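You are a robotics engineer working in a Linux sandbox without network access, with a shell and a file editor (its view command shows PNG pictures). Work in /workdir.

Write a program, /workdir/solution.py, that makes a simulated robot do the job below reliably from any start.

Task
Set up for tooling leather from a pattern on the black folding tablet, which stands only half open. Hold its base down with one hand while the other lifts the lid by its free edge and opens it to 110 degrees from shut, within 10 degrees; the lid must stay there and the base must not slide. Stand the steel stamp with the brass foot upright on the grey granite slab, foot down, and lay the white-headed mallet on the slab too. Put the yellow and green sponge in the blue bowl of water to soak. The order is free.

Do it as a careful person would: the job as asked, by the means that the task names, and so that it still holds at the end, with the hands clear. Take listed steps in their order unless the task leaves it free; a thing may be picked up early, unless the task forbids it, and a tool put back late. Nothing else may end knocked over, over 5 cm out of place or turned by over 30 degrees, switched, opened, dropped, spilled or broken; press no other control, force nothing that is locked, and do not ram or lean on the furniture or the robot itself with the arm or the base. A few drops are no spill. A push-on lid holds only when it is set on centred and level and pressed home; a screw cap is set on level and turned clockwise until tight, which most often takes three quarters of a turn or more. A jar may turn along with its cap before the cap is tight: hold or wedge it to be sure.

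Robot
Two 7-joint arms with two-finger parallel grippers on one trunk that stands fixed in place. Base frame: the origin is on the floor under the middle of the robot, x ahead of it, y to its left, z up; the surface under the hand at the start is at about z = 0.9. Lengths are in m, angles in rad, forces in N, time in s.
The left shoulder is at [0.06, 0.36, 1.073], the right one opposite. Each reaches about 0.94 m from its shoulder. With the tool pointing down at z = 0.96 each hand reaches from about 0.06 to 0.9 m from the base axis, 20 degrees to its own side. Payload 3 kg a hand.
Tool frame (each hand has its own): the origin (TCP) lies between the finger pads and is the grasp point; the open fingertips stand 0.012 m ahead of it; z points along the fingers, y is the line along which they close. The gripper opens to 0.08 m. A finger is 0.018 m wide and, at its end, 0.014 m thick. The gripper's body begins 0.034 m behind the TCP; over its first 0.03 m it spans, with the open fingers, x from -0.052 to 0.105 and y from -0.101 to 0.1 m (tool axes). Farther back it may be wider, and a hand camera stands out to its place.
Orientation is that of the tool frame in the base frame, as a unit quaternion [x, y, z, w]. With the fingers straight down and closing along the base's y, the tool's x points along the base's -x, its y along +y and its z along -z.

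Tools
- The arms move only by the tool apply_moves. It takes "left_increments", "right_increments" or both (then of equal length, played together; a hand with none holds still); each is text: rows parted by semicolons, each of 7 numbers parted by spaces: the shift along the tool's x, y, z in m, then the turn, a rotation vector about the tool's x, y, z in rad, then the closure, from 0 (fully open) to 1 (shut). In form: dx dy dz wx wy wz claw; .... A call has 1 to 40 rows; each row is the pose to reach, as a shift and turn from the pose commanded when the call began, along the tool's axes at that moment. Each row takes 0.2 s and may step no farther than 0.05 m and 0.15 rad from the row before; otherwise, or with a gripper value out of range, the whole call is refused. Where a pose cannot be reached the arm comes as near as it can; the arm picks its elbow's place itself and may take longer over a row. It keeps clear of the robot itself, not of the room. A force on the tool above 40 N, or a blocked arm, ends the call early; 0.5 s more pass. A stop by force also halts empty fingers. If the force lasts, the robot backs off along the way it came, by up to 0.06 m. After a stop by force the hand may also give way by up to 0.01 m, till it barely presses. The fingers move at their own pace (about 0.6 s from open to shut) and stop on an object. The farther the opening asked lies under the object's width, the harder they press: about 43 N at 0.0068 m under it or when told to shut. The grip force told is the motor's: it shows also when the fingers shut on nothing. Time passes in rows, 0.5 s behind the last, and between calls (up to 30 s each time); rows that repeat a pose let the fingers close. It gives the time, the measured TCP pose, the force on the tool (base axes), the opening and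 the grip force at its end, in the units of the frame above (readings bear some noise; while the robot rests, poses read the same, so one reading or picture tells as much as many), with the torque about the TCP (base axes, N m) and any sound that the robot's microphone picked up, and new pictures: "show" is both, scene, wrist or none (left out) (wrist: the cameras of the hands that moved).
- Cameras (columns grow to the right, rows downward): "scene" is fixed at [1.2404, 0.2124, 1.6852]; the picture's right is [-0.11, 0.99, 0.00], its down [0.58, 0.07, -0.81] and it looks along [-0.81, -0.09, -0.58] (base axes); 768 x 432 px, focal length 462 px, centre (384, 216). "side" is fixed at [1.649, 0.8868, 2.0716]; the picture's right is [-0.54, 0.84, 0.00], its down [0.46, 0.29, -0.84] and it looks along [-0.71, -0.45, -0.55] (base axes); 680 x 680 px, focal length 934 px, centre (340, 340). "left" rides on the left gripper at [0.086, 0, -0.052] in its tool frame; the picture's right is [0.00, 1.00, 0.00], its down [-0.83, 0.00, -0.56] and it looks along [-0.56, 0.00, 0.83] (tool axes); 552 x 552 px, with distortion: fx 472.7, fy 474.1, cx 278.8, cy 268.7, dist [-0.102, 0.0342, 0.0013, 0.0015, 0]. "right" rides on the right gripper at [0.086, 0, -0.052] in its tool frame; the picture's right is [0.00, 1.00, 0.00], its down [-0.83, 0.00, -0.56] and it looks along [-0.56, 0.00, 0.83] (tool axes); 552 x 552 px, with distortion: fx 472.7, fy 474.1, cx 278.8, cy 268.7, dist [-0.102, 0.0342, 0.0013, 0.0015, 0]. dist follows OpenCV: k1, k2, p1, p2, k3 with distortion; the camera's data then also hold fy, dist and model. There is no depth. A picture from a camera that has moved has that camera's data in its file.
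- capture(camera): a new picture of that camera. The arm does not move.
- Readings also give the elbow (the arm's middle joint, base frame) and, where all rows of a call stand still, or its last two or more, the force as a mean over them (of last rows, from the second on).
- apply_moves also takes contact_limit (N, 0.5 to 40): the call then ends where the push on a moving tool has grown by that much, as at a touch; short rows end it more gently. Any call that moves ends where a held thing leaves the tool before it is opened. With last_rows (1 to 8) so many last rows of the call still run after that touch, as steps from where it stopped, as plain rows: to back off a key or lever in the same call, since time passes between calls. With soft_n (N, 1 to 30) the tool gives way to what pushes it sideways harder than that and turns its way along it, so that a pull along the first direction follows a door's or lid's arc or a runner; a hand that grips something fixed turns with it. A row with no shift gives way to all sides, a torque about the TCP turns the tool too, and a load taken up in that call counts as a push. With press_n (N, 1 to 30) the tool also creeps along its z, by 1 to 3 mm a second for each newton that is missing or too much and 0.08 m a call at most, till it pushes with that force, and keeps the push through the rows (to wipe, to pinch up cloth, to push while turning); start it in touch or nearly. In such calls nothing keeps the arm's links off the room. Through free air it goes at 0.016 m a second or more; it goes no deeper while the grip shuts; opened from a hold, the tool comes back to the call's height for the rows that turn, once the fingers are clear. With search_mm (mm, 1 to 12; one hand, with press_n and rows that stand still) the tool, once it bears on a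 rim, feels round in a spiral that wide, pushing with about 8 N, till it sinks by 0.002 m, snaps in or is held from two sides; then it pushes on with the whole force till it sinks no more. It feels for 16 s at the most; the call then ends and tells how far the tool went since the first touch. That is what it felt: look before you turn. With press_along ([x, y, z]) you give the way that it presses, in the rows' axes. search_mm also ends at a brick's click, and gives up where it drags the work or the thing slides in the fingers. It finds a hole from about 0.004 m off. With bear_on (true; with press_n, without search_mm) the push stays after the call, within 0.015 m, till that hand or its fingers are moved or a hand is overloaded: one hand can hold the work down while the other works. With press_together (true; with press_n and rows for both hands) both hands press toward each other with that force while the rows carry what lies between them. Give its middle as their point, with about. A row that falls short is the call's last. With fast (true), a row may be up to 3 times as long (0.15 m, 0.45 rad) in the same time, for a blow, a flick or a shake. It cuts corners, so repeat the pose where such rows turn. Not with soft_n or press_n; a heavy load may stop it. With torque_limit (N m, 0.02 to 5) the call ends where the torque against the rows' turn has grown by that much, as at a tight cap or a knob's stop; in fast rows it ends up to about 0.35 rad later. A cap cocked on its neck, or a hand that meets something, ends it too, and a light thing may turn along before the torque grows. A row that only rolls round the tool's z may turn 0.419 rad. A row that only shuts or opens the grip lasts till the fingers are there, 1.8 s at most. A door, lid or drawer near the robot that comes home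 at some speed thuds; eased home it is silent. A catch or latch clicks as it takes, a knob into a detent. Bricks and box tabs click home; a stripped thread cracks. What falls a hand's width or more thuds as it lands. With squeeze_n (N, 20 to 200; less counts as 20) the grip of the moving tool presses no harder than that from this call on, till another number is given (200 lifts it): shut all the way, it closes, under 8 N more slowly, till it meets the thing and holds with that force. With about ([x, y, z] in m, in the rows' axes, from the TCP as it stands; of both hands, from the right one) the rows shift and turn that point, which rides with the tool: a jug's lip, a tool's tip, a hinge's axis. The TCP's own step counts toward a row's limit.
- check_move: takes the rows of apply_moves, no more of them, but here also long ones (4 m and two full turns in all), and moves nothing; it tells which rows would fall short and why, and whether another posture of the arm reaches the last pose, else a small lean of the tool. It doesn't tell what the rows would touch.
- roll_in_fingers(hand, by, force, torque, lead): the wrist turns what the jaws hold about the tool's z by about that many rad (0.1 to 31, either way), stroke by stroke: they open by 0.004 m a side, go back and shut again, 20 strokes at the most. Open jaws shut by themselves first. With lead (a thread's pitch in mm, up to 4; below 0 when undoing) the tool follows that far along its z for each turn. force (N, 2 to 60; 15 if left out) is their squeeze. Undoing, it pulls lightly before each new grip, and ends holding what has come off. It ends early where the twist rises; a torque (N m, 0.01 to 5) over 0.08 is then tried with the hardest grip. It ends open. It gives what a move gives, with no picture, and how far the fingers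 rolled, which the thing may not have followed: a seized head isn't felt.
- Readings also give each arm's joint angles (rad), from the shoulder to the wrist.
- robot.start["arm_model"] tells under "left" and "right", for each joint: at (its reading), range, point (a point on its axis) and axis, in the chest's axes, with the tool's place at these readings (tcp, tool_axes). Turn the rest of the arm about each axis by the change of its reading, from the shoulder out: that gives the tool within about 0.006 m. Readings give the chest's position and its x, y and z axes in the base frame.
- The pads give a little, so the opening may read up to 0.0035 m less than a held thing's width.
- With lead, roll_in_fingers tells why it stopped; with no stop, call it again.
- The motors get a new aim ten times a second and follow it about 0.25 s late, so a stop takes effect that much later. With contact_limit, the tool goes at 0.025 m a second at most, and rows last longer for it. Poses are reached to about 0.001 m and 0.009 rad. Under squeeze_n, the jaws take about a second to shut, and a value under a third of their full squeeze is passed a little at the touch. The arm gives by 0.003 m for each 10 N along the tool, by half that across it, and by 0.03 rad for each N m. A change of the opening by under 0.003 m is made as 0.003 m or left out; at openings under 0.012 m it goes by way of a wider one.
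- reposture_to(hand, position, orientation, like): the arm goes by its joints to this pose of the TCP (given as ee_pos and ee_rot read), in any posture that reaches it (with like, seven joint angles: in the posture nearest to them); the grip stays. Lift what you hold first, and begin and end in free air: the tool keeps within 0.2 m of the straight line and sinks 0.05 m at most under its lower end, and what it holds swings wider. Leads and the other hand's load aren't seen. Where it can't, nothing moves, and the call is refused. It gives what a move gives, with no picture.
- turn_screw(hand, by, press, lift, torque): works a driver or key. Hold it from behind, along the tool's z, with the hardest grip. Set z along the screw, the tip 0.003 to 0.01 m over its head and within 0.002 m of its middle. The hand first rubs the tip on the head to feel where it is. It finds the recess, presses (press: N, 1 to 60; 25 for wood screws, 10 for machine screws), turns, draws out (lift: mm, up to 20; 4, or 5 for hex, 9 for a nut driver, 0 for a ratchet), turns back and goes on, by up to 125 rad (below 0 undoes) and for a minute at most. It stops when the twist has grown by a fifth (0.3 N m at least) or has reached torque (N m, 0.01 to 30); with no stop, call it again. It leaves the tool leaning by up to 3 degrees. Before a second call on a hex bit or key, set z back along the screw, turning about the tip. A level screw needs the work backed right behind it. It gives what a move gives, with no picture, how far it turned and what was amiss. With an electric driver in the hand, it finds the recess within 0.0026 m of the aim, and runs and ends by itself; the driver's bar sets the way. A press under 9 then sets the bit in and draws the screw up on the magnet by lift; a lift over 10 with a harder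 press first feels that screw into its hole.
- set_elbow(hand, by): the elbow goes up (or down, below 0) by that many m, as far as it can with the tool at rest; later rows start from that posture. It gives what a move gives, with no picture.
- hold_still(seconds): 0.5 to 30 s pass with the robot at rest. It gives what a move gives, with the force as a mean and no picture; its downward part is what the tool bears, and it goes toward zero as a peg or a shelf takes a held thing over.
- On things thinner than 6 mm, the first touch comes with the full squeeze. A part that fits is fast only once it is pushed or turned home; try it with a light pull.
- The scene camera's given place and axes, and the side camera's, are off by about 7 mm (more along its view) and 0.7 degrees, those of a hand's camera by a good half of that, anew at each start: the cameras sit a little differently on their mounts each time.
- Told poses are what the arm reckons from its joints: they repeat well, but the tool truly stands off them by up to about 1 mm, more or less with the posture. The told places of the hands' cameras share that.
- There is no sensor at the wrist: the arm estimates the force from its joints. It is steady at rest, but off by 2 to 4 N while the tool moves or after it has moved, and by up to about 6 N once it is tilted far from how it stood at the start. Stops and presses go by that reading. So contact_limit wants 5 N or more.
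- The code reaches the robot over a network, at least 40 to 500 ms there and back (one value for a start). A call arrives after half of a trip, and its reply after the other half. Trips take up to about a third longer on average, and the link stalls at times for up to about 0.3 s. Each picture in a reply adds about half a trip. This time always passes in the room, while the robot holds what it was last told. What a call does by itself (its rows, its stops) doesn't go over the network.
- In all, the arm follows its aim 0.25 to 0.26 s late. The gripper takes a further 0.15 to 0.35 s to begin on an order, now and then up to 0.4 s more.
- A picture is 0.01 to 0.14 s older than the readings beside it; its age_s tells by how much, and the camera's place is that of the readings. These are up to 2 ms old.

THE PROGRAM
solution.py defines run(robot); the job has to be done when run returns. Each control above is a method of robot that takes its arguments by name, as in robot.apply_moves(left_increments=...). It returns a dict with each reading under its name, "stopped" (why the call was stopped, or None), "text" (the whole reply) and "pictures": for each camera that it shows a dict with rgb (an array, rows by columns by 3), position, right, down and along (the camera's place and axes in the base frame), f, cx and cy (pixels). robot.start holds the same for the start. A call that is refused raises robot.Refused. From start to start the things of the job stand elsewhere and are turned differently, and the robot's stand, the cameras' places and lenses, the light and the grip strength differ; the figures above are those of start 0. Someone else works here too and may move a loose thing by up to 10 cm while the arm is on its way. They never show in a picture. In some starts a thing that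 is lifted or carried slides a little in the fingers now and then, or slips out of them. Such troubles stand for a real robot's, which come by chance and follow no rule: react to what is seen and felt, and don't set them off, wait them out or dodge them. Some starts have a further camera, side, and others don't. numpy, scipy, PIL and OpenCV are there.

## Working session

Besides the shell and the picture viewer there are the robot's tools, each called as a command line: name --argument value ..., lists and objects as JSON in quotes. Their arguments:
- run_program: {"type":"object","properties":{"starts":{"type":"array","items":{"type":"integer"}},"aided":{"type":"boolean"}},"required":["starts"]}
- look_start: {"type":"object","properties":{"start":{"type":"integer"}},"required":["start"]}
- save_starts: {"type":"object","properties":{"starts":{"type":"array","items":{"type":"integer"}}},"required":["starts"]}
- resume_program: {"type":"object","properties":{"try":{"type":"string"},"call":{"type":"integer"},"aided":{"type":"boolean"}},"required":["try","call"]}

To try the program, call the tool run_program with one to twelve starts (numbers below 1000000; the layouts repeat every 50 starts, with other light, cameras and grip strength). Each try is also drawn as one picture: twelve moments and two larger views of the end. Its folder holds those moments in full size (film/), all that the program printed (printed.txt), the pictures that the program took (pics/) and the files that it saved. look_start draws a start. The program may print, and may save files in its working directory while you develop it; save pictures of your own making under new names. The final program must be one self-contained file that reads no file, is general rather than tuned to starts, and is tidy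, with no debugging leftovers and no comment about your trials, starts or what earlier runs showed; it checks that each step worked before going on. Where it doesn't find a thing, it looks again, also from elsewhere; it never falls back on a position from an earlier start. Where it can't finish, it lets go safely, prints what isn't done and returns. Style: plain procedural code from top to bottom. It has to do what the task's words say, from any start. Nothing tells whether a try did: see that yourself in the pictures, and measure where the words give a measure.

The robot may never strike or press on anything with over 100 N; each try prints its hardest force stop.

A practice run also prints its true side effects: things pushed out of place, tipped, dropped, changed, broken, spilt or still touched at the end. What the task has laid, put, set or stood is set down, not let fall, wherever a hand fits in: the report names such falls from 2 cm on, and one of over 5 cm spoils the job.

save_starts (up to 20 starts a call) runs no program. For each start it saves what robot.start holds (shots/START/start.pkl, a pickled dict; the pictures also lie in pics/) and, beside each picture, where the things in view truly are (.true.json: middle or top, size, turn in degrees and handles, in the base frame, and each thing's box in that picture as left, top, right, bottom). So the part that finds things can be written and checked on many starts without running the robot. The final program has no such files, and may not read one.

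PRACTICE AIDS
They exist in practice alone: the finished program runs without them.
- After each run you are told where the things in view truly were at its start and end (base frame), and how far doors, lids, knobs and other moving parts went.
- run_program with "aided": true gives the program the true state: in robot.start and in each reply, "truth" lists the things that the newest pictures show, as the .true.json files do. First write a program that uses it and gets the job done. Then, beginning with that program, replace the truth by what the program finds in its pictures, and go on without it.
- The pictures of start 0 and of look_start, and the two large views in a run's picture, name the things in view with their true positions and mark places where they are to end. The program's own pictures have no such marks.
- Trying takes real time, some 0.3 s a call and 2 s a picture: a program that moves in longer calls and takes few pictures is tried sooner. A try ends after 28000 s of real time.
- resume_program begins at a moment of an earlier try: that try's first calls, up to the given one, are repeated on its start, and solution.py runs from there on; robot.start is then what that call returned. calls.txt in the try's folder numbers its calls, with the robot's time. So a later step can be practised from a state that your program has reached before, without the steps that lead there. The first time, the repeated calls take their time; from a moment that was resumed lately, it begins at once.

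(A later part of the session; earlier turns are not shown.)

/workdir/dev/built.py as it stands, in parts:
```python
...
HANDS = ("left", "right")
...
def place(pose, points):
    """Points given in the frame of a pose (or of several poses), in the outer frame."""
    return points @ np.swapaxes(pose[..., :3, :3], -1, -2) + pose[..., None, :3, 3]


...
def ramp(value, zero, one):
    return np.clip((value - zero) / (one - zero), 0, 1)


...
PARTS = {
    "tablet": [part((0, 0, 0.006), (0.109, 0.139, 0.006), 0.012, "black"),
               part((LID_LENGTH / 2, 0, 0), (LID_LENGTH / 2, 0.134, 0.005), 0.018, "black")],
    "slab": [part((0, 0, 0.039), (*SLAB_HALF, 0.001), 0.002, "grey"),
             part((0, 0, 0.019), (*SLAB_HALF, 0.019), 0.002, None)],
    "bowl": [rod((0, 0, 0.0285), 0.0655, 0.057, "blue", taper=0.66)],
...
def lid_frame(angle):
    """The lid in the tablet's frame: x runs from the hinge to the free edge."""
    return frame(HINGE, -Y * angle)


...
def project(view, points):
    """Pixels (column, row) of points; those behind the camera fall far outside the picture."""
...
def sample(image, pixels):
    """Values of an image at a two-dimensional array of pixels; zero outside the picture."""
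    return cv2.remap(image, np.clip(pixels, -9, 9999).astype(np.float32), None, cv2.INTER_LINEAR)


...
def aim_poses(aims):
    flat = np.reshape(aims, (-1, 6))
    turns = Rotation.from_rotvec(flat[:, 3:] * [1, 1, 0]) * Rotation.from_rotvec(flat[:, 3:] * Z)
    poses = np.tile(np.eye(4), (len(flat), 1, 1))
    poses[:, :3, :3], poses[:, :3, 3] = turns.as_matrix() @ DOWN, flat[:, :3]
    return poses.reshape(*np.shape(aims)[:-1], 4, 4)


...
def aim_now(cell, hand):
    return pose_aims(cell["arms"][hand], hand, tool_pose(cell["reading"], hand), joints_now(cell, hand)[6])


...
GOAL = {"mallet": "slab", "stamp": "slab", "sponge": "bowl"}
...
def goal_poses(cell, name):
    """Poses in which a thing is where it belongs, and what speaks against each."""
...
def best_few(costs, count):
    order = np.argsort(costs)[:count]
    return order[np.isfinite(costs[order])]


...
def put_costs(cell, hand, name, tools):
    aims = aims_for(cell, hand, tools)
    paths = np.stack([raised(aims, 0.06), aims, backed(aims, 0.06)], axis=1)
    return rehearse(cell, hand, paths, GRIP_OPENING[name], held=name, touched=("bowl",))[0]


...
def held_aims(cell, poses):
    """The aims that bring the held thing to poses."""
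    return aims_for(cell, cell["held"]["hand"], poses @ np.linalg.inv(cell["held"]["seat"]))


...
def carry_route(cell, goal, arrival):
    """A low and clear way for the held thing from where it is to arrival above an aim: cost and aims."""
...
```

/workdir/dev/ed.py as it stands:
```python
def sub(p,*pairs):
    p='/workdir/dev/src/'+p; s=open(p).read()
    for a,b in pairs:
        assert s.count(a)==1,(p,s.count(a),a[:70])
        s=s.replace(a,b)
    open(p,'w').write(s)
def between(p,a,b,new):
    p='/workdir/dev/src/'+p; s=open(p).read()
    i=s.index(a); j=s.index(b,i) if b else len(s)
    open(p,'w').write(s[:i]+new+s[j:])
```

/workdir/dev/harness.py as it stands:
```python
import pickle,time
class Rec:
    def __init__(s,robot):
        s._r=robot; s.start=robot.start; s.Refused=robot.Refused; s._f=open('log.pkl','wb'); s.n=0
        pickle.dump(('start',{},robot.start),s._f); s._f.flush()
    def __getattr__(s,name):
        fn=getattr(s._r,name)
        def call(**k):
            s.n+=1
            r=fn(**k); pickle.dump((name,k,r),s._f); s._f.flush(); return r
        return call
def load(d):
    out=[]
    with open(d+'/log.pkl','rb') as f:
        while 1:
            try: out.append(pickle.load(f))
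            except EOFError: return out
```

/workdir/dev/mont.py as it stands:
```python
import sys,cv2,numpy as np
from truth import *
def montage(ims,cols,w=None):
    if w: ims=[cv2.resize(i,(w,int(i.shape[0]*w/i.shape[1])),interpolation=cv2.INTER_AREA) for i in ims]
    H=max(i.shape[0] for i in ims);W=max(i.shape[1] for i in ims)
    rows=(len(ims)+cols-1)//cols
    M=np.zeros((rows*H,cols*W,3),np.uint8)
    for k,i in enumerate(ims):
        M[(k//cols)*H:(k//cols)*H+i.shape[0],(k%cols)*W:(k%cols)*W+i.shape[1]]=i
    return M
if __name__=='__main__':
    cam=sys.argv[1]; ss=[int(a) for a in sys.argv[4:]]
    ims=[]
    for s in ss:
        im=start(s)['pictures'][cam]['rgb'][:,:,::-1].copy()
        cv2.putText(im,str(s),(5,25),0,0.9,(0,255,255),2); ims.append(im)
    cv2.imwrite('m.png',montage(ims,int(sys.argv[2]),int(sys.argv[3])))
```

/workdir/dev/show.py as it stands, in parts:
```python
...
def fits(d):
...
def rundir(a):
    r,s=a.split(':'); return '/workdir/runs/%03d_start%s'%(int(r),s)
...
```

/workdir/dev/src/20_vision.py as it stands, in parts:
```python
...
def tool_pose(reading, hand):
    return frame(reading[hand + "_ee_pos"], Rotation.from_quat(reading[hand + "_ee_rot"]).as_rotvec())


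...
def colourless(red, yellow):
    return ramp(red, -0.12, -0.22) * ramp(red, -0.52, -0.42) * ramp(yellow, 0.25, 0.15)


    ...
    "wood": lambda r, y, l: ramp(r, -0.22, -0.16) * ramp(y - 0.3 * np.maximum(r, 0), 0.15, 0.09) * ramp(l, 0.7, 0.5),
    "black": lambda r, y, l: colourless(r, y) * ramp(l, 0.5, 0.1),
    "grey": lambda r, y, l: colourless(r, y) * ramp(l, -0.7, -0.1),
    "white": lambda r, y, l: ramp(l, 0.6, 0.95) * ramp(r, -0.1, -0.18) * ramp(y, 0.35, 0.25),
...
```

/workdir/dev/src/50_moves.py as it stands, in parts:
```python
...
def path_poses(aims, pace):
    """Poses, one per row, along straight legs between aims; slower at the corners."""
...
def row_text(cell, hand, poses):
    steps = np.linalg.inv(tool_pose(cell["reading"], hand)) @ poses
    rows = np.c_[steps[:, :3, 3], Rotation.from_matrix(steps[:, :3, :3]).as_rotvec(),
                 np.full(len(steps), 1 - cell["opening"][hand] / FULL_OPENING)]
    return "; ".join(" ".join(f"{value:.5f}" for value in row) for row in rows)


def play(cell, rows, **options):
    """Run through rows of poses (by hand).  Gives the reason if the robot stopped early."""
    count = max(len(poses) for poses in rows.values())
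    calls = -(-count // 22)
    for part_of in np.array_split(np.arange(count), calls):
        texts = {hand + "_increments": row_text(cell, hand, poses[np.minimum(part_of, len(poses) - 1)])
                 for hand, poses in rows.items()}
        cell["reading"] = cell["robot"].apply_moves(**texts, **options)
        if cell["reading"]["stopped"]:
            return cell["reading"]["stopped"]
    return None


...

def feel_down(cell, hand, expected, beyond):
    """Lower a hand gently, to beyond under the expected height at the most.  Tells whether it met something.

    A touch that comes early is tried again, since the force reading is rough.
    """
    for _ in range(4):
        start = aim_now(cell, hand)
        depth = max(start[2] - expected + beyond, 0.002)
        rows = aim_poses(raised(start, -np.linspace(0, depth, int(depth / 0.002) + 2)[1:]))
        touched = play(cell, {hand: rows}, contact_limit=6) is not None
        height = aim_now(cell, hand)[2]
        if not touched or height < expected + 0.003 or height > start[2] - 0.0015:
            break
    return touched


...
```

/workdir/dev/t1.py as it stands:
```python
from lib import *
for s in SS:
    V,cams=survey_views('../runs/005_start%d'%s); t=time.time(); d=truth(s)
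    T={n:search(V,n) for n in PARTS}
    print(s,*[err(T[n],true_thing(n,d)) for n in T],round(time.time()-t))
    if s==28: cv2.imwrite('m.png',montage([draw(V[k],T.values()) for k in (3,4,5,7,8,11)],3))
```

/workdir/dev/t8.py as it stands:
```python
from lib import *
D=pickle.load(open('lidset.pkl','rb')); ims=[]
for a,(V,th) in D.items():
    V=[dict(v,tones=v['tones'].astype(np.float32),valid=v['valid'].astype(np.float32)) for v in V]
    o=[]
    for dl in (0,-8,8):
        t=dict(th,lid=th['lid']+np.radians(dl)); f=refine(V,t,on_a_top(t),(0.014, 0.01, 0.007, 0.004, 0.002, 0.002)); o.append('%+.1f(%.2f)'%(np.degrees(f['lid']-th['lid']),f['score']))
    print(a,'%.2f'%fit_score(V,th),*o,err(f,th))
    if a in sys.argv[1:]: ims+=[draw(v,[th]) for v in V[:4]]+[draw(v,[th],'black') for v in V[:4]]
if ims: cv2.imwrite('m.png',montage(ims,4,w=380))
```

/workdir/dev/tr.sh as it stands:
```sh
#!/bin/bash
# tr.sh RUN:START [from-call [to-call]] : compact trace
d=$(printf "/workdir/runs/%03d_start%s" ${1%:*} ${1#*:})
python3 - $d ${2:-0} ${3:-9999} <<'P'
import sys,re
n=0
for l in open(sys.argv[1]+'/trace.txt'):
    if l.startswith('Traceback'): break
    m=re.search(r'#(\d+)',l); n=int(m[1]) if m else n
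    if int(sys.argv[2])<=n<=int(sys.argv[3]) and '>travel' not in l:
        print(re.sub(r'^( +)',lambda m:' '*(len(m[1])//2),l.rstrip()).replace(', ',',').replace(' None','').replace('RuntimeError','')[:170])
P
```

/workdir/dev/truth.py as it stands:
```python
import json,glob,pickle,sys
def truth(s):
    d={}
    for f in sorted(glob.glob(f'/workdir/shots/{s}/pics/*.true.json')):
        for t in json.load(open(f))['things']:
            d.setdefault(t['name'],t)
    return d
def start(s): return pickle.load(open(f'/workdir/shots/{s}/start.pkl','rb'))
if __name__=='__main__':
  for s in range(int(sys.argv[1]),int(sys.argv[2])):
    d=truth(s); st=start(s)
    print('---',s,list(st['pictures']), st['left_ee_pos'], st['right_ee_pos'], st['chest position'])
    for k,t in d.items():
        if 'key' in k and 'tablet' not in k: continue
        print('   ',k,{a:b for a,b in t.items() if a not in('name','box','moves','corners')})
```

View /workdir/dev/m.png

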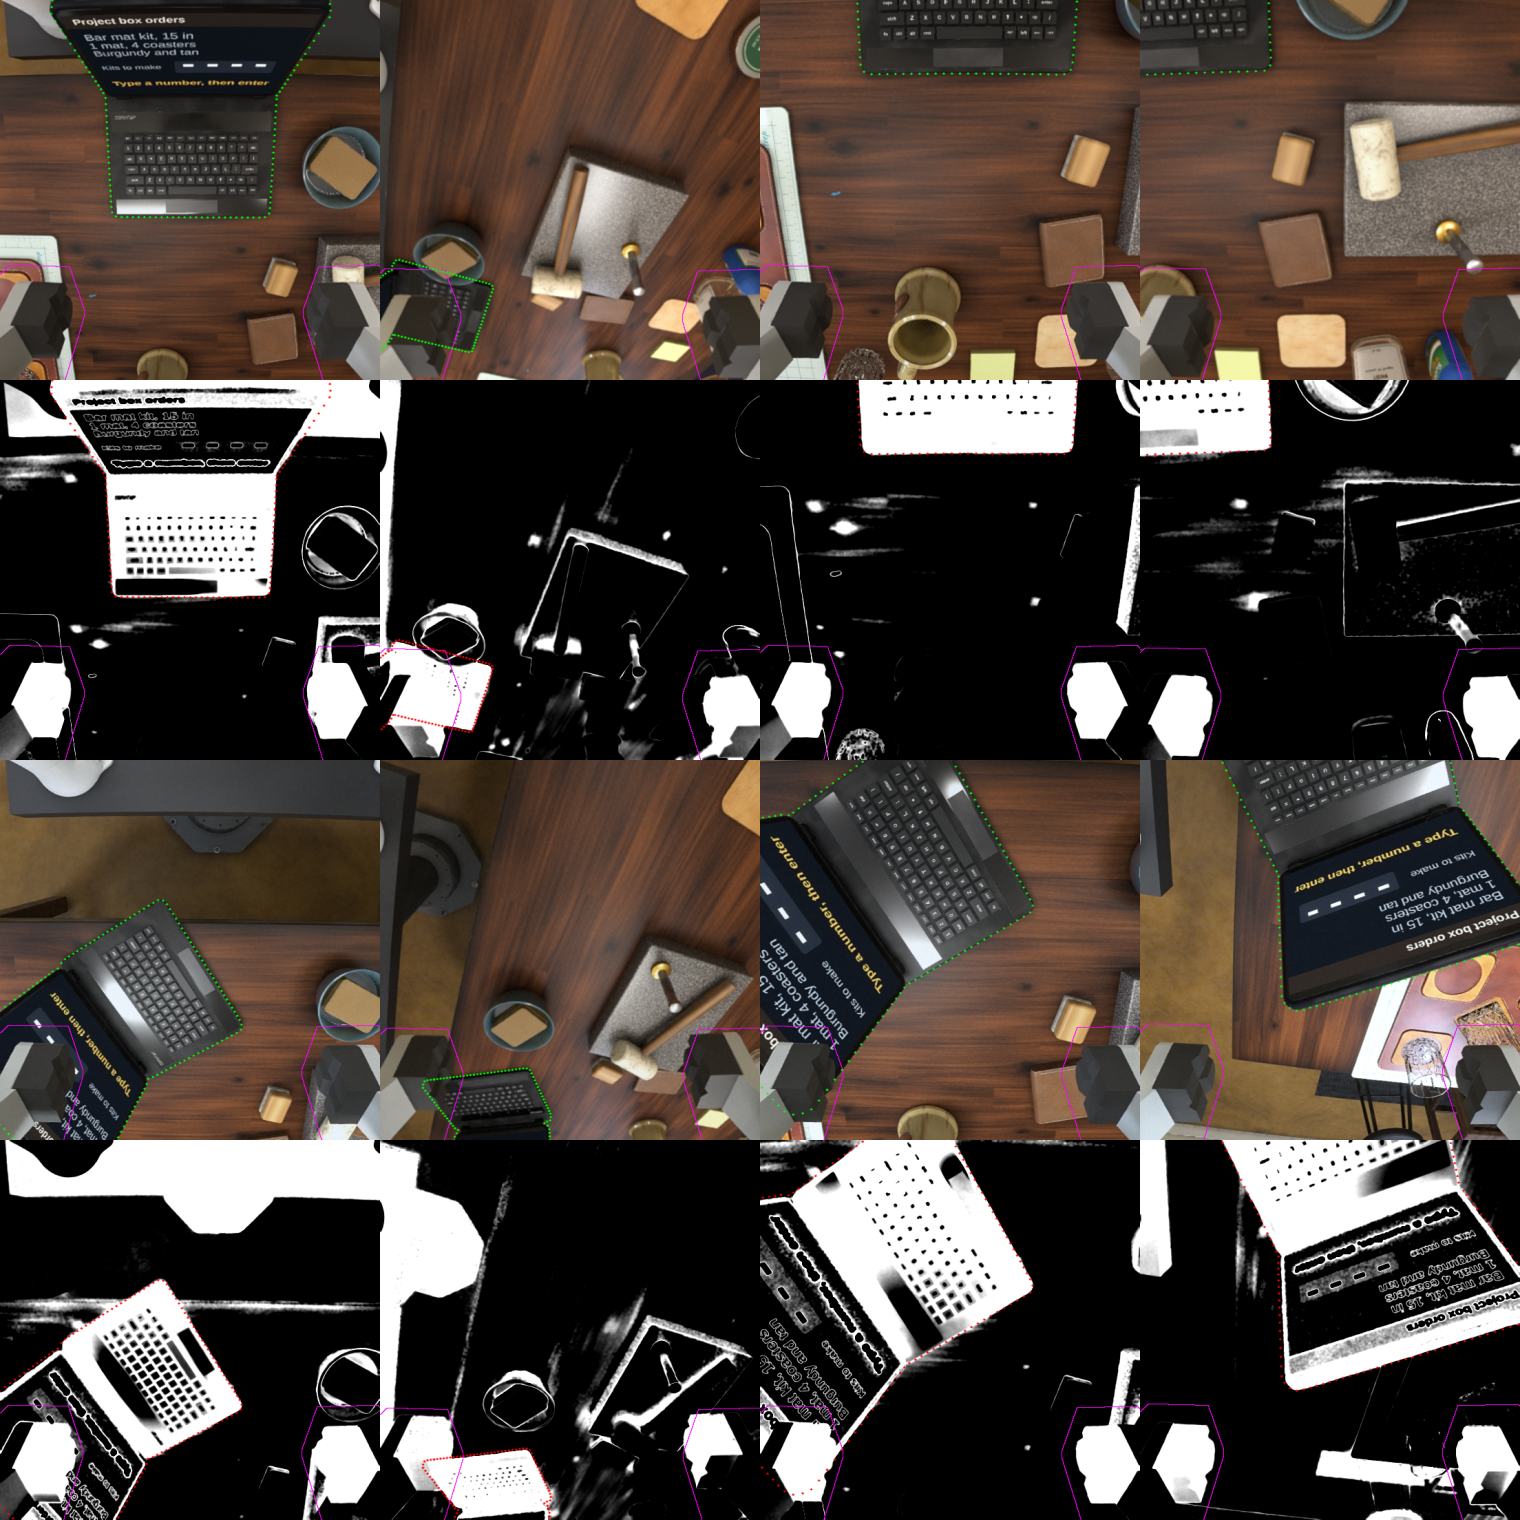

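```bash
cd /workdir/dev; python - <<'E'
from lib import *
D=pickle.load(open('lidset.pkl','rb'))
for a,(V,th) in D.items():
    pose=th['pose']@lid_frame(th['lid']); g=np.array([[[u,v,0] for u in np.linspace(.04,.19,30)] for v in np.linspace(-.11,.11,30)])
    T=[]
    for v in V:
        if (v['pose'][:3,3]-pose[:3,3])@-pose[:3,2]<0.08: continue
        p=project(v,place(pose,g)); ok=sample(v['valid'].astype(np.float32),p)>.9
        T.append(sample(v['tones'].astype(np.float32),p)[ok])
    T=np.concatenate(T); T=T[T[:,2]<np.percentile(T[:,2],60)]
    print(a,np.percentile(T,[10,50,90],axis=0).T.round(2).tolist())
E
```

```text
13:1 [[-0.59, -0.55, -0.36], [-0.08, -0.05, -0.0], [-1.0, -0.9, -0.65]]
13:2 [[-0.58, -0.55, -0.45], [-0.11, -0.06, -0.02], [-0.99, -0.91, -0.73]]
13:5 [[-0.62, -0.6, -0.53], [-0.13, -0.09, -0.06], [-0.99, -0.95, -0.75]]
13:7 [[-0.63, -0.6, -0.53], [-0.09, -0.05, -0.01], [-1.06, -1.02, -0.96]]
13:8 [[-0.6, -0.56, -0.5], [-0.08, -0.05, -0.02], [-1.01, -0.95, -0.87]]
13:11 [[-0.6, -0.54, -0.41], [-0.08, -0.03, 0.03], [-1.09, -1.01, -0.82]]
13:14 [[-0.59, -0.53, -0.38], [-0.09, -0.04, 0.02], [-1.09, -1.03, -0.83]]
13:15 [[-0.58, -0.55, -0.46], [-0.12, -0.07, -0.02], [-1.11, -0.97, -0.91]]
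8:2 [[-0.58, -0.54, -0.45], [-0.11, -0.06, -0.02], [-0.98, -0.91, -0.73]]
8:3 [[-0.57, -0.53, -0.46], [-0.11, -0.06, -0.01], [-1.01, -0.88, -0.8]]
8:5 [[-0.62, -0.59, -0.52], [-0.13, -0.09, -0.06], [-0.98, -0.95, -0.75]]
8:6 [[-0.62, -0.58, -0.4], [-0.11, -0.07, -0.01], [-1.03, -0.98, -0.72]]
8:7 [[-0.64, -0.61, -0.55], [-0.1, -0.06, -0.01], [-1.08, -1.04, -0.94]]
8:9 [[-0.58, -0.53, -0.37], [-0.05, -0.0, 0.05], [-1.01, -0.96, -0.75]]
8:10 [[-0.56, -0.52, -0.43], [-0.05, -0.02, 0.02], [-1.01, -0.9, -0.74]]
8:15 [[-0.58, -0.55, -0.46], [-0.11, -0.07, -0.03], [-1.11, -0.97, -0.92]]
```

```bash
cd /workdir/dev; python - <<'E'
from ed import *
sub('20_vision.py',('''    "black": lambda r, y, l: colourless(r, y) * ramp(l, 0.5, 0.1),
''','''    "black": lambda r, y, l: np.maximum(colourless(r, y) * ramp(l, 0.5, 0.1),
                                        ramp(r, -0.3, -0.4) * ramp(y, 0.15, 0.05) * ramp(l, -0.5, -0.7)),
'''))
between('50_moves.py','def play(','def feel_down(','''def miss_of(cell, hand, pose):
    """How far a hand is from a pose, in metres at the rim of its body."""
    miss = np.linalg.inv(pose) @ tool_pose(cell["reading"], hand)
    return max(np.linalg.norm(miss[:3, 3]), 0.12 * Rotation.from_matrix(miss[:3, :3]).magnitude())


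def play(cell, rows, **options):
    """Run through rows of poses (by hand).  Gives the reason if the robot stopped early."""
    count = max(len(poses) for poses in rows.values())
    for batch in np.array_split(np.arange(count), -(-count // 22)):
        poses = {hand: rows[hand][np.minimum(batch, len(rows[hand]) - 1)] for hand in rows}
        texts = {hand + "_increments": row_text(cell, hand, poses[hand]) for hand in rows}
        cell["reading"] = cell["robot"].apply_moves(**texts, **options)
        if cell["reading"]["stopped"]:
            return cell["reading"]["stopped"]
        if max(miss_of(cell, hand, poses[hand][-1]) for hand in rows) > 0.03:
            return "it fell short"
    return None


def follow(cell, hand, aims, pace=1.0, **options):
    """Move a hand through aims; anything but arriving is an error.  An arm that was pressing needs a second go."""
    for way, speed in ((aims, pace), (aims[-1:], 0.2)):
        stopped = play(cell, {hand: path_poses([aim_now(cell, hand), *way], speed)}, **options)
        if stopped:
            break
        if miss_of(cell, hand, aim_poses(aims[-1])) < 0.007:
            return
    raise RuntimeError(f"the {hand} hand did not arrive: {stopped or 'it fell short'}")


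''')
E
python t8.py | cut -c1-100 | head -8; python t1.py 2>&1 | cut -c1-200; ./tr.sh 13:7 110 175 | grep -v "refine\|follow\|seen_in\|set_opening" | head -40
```

```text
13:1 0.96 +0.1(0.97) -6.8(0.68) +3.2(0.69) tab 0.69(-0.6 +0.4 +0.4 L113.1)
13:2 0.94 +0.0(0.95) -7.8(0.64) +3.9(0.71) tab 0.71(-1.5 +0.7 +0.0 L113.8)
13:5 0.91 +0.5(0.90) -7.5(0.80) +0.5(0.90) tab 0.90(-0.1 +1.6 +0.6 L111.3)
13:7 0.91 +0.2(0.92) -7.7(0.81) +0.3(0.92) tab 0.92(+0.2 -0.9 +0.1 L110.8)
13:8 0.91 +0.4(0.91) -7.7(0.84) +0.4(0.91) tab 0.91(-1.0 -0.5 +0.4 L110.6)
13:11 0.86 +0.5(0.86) -6.3(0.89) +5.7(0.82) tab 0.82(+0.4 +0.4 +0.1 L116.1)
13:14 0.85 +0.2(0.85) -6.5(0.88) +3.6(0.82) tab 0.82(-0.6 +0.5 +0.1 L114.0)
13:15 0.90 -0.4(0.94) -5.1(0.65) +3.3(0.69) tab 0.69(+0.2 +0.9 +0.2 L113.4)
0 tab 0.97(-0.6 +2.1 -0.0 L59.5) sla 0.98(-1.4 -0.6 +0.0) bow 0.99(-0.1 +0.2) spo 1.01(+0.8 +3.1 -0.1) mal 0.93(+0.1 +2.4 -0.2) sta 0.93(-1.0 +1.3) 4
2 tab 0.96(-1.6 +0.8 +0.1 L59.9) sla 1.00(-2.5 +0.8 +0.1) bow 0.99(-0.9 +0.5) spo 0.95(-0.8 +0.2 +0.0) mal 0.99(-0.3 +0.2 +0.5) sta 0.98(-1.7 +0.8) 4
3 tab 0.91(-0.0 +0.3 -0.3 L59.6) sla 0.99(-1.4 -0.0 +0.2) bow 1.00(-2.4 +0.5) spo 1.00(+0.1 +0.7 -0.1) mal 0.92(-0.7 +0.6 -0.4) sta 1.03(-0.4 -0.4) 4
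4 tab 0.89(-1.5 -0.5 +0.1 L59.5) sla 1.04(-4.7 +0.6 -0.0) bow 0.98(-0.8 +0.8) spo 0.91(-0.5 -0.3 -0.0) mal 0.98(+0.7 +0.2 +0.0) sta 0.89(-1.9 +0.9) 4
10 tab 0.92(-0.3 +0.2 +0.4 L59.2) sla 0.98(-1.3 -1.4 +0.1) bow 0.95(+0.7 -1.6) spo 1.00(+0.2 -0.3 +0.5) mal 0.95(+1.9 -0.7 -0.0) sta 0.99(-1.0 -0.8) 4
15 tab 0.95(-0.3 +0.6 -0.1 L59.7) sla 0.99(-2.7 -0.2 +0.2) bow 0.93(-0.7 +1.6) spo 1.00(+0.6 +0.8 +0.2) mal 0.93(+1.7 +1.2 +0.2) sta 0.90(+0.5 +0.2) 4
17 tab 0.94(-0.3 -0.3 -0.2 L60.2) sla 1.00(-1.4 +0.1 +0.1) bow 0.99(-0.1 +0.4) spo 1.00(-0.2 +0.2 -0.4) mal 0.99(+2.5 -0.0 +0.4) sta 0.97(+0.2 +0.1) 4
24 tab 0.92(-0.6 -1.3 -0.0 L59.9) sla 0.99(+1.1 -1.3 +0.0) bow 1.00(+1.3 +0.9) spo 0.93(+0.7 -1.3 -0.0) mal 0.97(+2.7 -1.4 +0.0) sta 0.97(+0.8 -0.2) 4
27 tab 0.96(-0.5 +2.0 -0.1 L59.7) sla 0.97(-1.8 -0.8 +0.1) bow 0.99(-0.1 -0.8) spo 0.98(-0.9 +1.6 -0.1) mal 0.98(+0.2 +1.9 +0.2) sta 0.93(-1.2 +0.3) 4
28 tab 0.89(-1.1 +0.4 +0.3 L59.7) sla 1.00(-2.3 +0.3 +0.1) bow 0.90(-2.1 +0.9) spo 0.90(-1.0 +0.5 -0.6) mal 0.95(+1.6 -0.6 -0.1) sta 0.80(-1.5 +0.7) 3
33 tab 0.98(+0.3 +0.9 -0.2 L59.4) sla 0.98(-0.3 -0.8 +0.2) bow 0.99(+0.3 +0.7) spo 1.00(+0.0 +0.2 -0.2) mal 0.99(+1.6 +0.3 -0.2) sta 0.98(+0.3 -0.1) 3
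43 tab 0.84(+0.4 +0.4 -0.1 L59.4) sla 0.97(+0.3 +0.4 +0.1) bow 1.00(+1.4 +0.0) spo 1.00(+1.3 +0.4 -0.3) mal 0.99(+1.7 +0.7 +0.3) sta 0.98(+1.0 +0.5) 3
 >look_in_hand #110 t=245.4
 >carry #112 t=246.8  [A(12,4,4),A(12,)] 0.0750
 !carry ('there is no clear way for the sponge')
!transfer ('there is no clear way for the sponge')
>get_clear #112 t=246.8
 >put_aside #112 t=246.8
  >carry #112 t=246.8  [A(200,4,4),A(200,)] 0.0350
  <carry #113 P[0.37,-0.33,0.916][0.0,0.0,150.0]
  >set_down #113 t=250.3  P[0.37,-0.33,0.916][0.0,0.0,150.0]
   <feel_down #115 False r [0.3707,-0.3296,0.9311] F[0.0,-0.7,1.5] w0.0441 g5.1
   >let_go #115 t=254.9
    <close_on #122 False
>find_again #123 t=272.6  sponge right
 <sponge_soaks #133 False
 <search #133 <sponge 1.00 P[0.371,-0.3308,0.916][0.0,0.0,150.0]>
>get_clear #133 t=290.7
<choose_transfer #134 [8.9977,left,P[-0.004,0.0,0.0696][121.1,-0.0,133.2],False]
<choose_transfer #134 [1.6336,right,P[0.0,0.0,0.013][-0.0,156.0,0.0],False]
>transfer #134 t=296.5  sponge [right,P[0.0,0.0,0.013][-0.0,156.0,0.0],False]
 >pick #134 t=296.5  right sponge P[0.0,0.0,0.013][-0.0,156.0,0.0]
  <close_on #144 True
 >look_in_hand #147 t=322.9
 >carry #149 t=324.3  [A(12,4,4),A(12,)] 0.0750
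 !carry ('there is no clear way for the sponge')
!transfer ('there is no clear way for the sponge')
>get_clear #149 t=324.3
 >put_aside #149 t=324.3
  >carry #149 t=324.3  [A(200,4,4),A(200,)] 0.0350
  <carry #150 P[0.37,-0.33,0.916][0.0,0.0,150.0]
  >set_down #150 t=329.3  P[0.37,-0.33,0.916][0.0,0.0,150.0]
   <feel_down #152 False r [0.3696,-0.3304,0.9312] F[0.0,1.3,1.8] w0.0444 g5.0
   >let_go #152 t=334.3
    <close_on #159 False
>find_again #161 t=356.0  sponge right
 <sponge_soaks #171 False
 <search #171 <sponge 1.00 P[0.3692,-0.3306,0.916][0.0,0.0,149.7]>
>get_clear #171 t=374.1
<choose_transfer #172 [8.9907,left,P[-0.004,0.0,0.0696][121.1,-0.0,133.2],False]  cpu 2.0
<choose_transfer #172 [1.6580,right,P[-0.0,-0.0,0.013][-0.0,156.0,0.0],False]
>transfer #172 t=380.2  sponge [right,P[-0.0,-0.0,0.013][-0.0,156.0,0.0],False]
```

```bash
cd /workdir/dev; cat >> show.py <<'E'
def cell_at(a,n,held=None):
    """cell as of call n: things from the last good fits of the trace; held=(hand,name)"""
    d=rundir(a); L=load(d); cell=pickle.load(open(d+'/cell.pkl','rb')); T={}
    for m,fs in sorted(fits(d).items()):
        if m<=n:
            for t in fs:
                if t['score']>0.45: T[t['name']]=t
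    while 'left_ee_pos' not in L[n][2]: n-=1
    cell.update(things=T,reading=L[n][2],doubts=set(),held=None,relays=dict.fromkeys(GOAL,0),troubles=dict.fromkeys([*PARTS,None],0),opening={h:L[n][2][h+'_gripper_width'] for h in HANDS})
    if held:
        h,nm=held; seat=np.linalg.inv(tool_pose(cell['reading'],h))@T[nm]['pose']
        cell['held']={'hand':h,'name':nm,'seat':seat,'seen':seat,'score':0.5}
    return cell,L
E
python - <<'E' 2>&1 | cut -c1-250
from show import *
import built
cell,L=cell_at('13:7',112,('right','sponge'))
poses,costs=goal_poses(cell,'sponge'); aims=held_aims(cell,poses); pc=put_costs(cell,'right','sponge',aim_poses(aims)); print(pc.round(1)); print(aims[:,5].round(1), aim_now(cell,'right'))
ok=built.keeps
def k2(g,l,u):
    r=ok(g,l,u); print('   keeps',l,r.sum(),'/',len(r),'best',g.min(axis=1).max().round(3)); return r
built.keeps=k2
for k in best_few(pc,2): print(k,carry_route(cell,aims[k],0.075)[0])
E
```

```text
[inf inf 0.8 1.3 inf inf inf inf inf inf inf inf]
[ 3.1  3.6  4.1  4.6 -1.1 -0.6 -0.1  0.5  1.   1.5  2.   2.5] [ 0.3481 -0.3118  0.9537  0.1975  0.3724 -0.483 ]
   keeps 0.04 42 / 49 best 0.09
   keeps 0.003 2 / 42 best 0.008
   keeps 0 14 / 42 best 0.044
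   keeps 0.025 42 / 42 best 0.071
   keeps 0.004 5 / 49 best 0.008
   keeps 0.04 42 / 49 best 0.09
   keeps 0.003 0 / 42 best 0.002
   keeps 0 12 / 42 best 0.05
   keeps 0.025 42 / 42 best 0.071
   keeps 0.004 13 / 49 best 0.028
   keeps 0.04 0 / 49 best -0.015
   keeps 0.004 6 / 49 best 0.012
   keeps 0.04 0 / 49 best -0.15
   keeps 0.004 4 / 49 best 0.006
   keeps 0.04 0 / 49 best -0.15
   keeps 0.004 49 / 49 best 0.081
2 inf
   keeps 0.04 0 / 49 best 0.026
   keeps 0.004 5 / 49 best 0.008
   keeps 0.04 0 / 49 best 0.026
   keeps 0.004 12 / 49 best 0.024
   keeps 0.04 0 / 49 best -0.111
   keeps 0.004 6 / 49 best 0.012
   keeps 0.04 0 / 49 best -0.15
   keeps 0.004 5 / 49 best 0.006
   keeps 0.04 0 / 49 best -0.15
   keeps 0.004 49 / 49 best 0.08
3 inf
```

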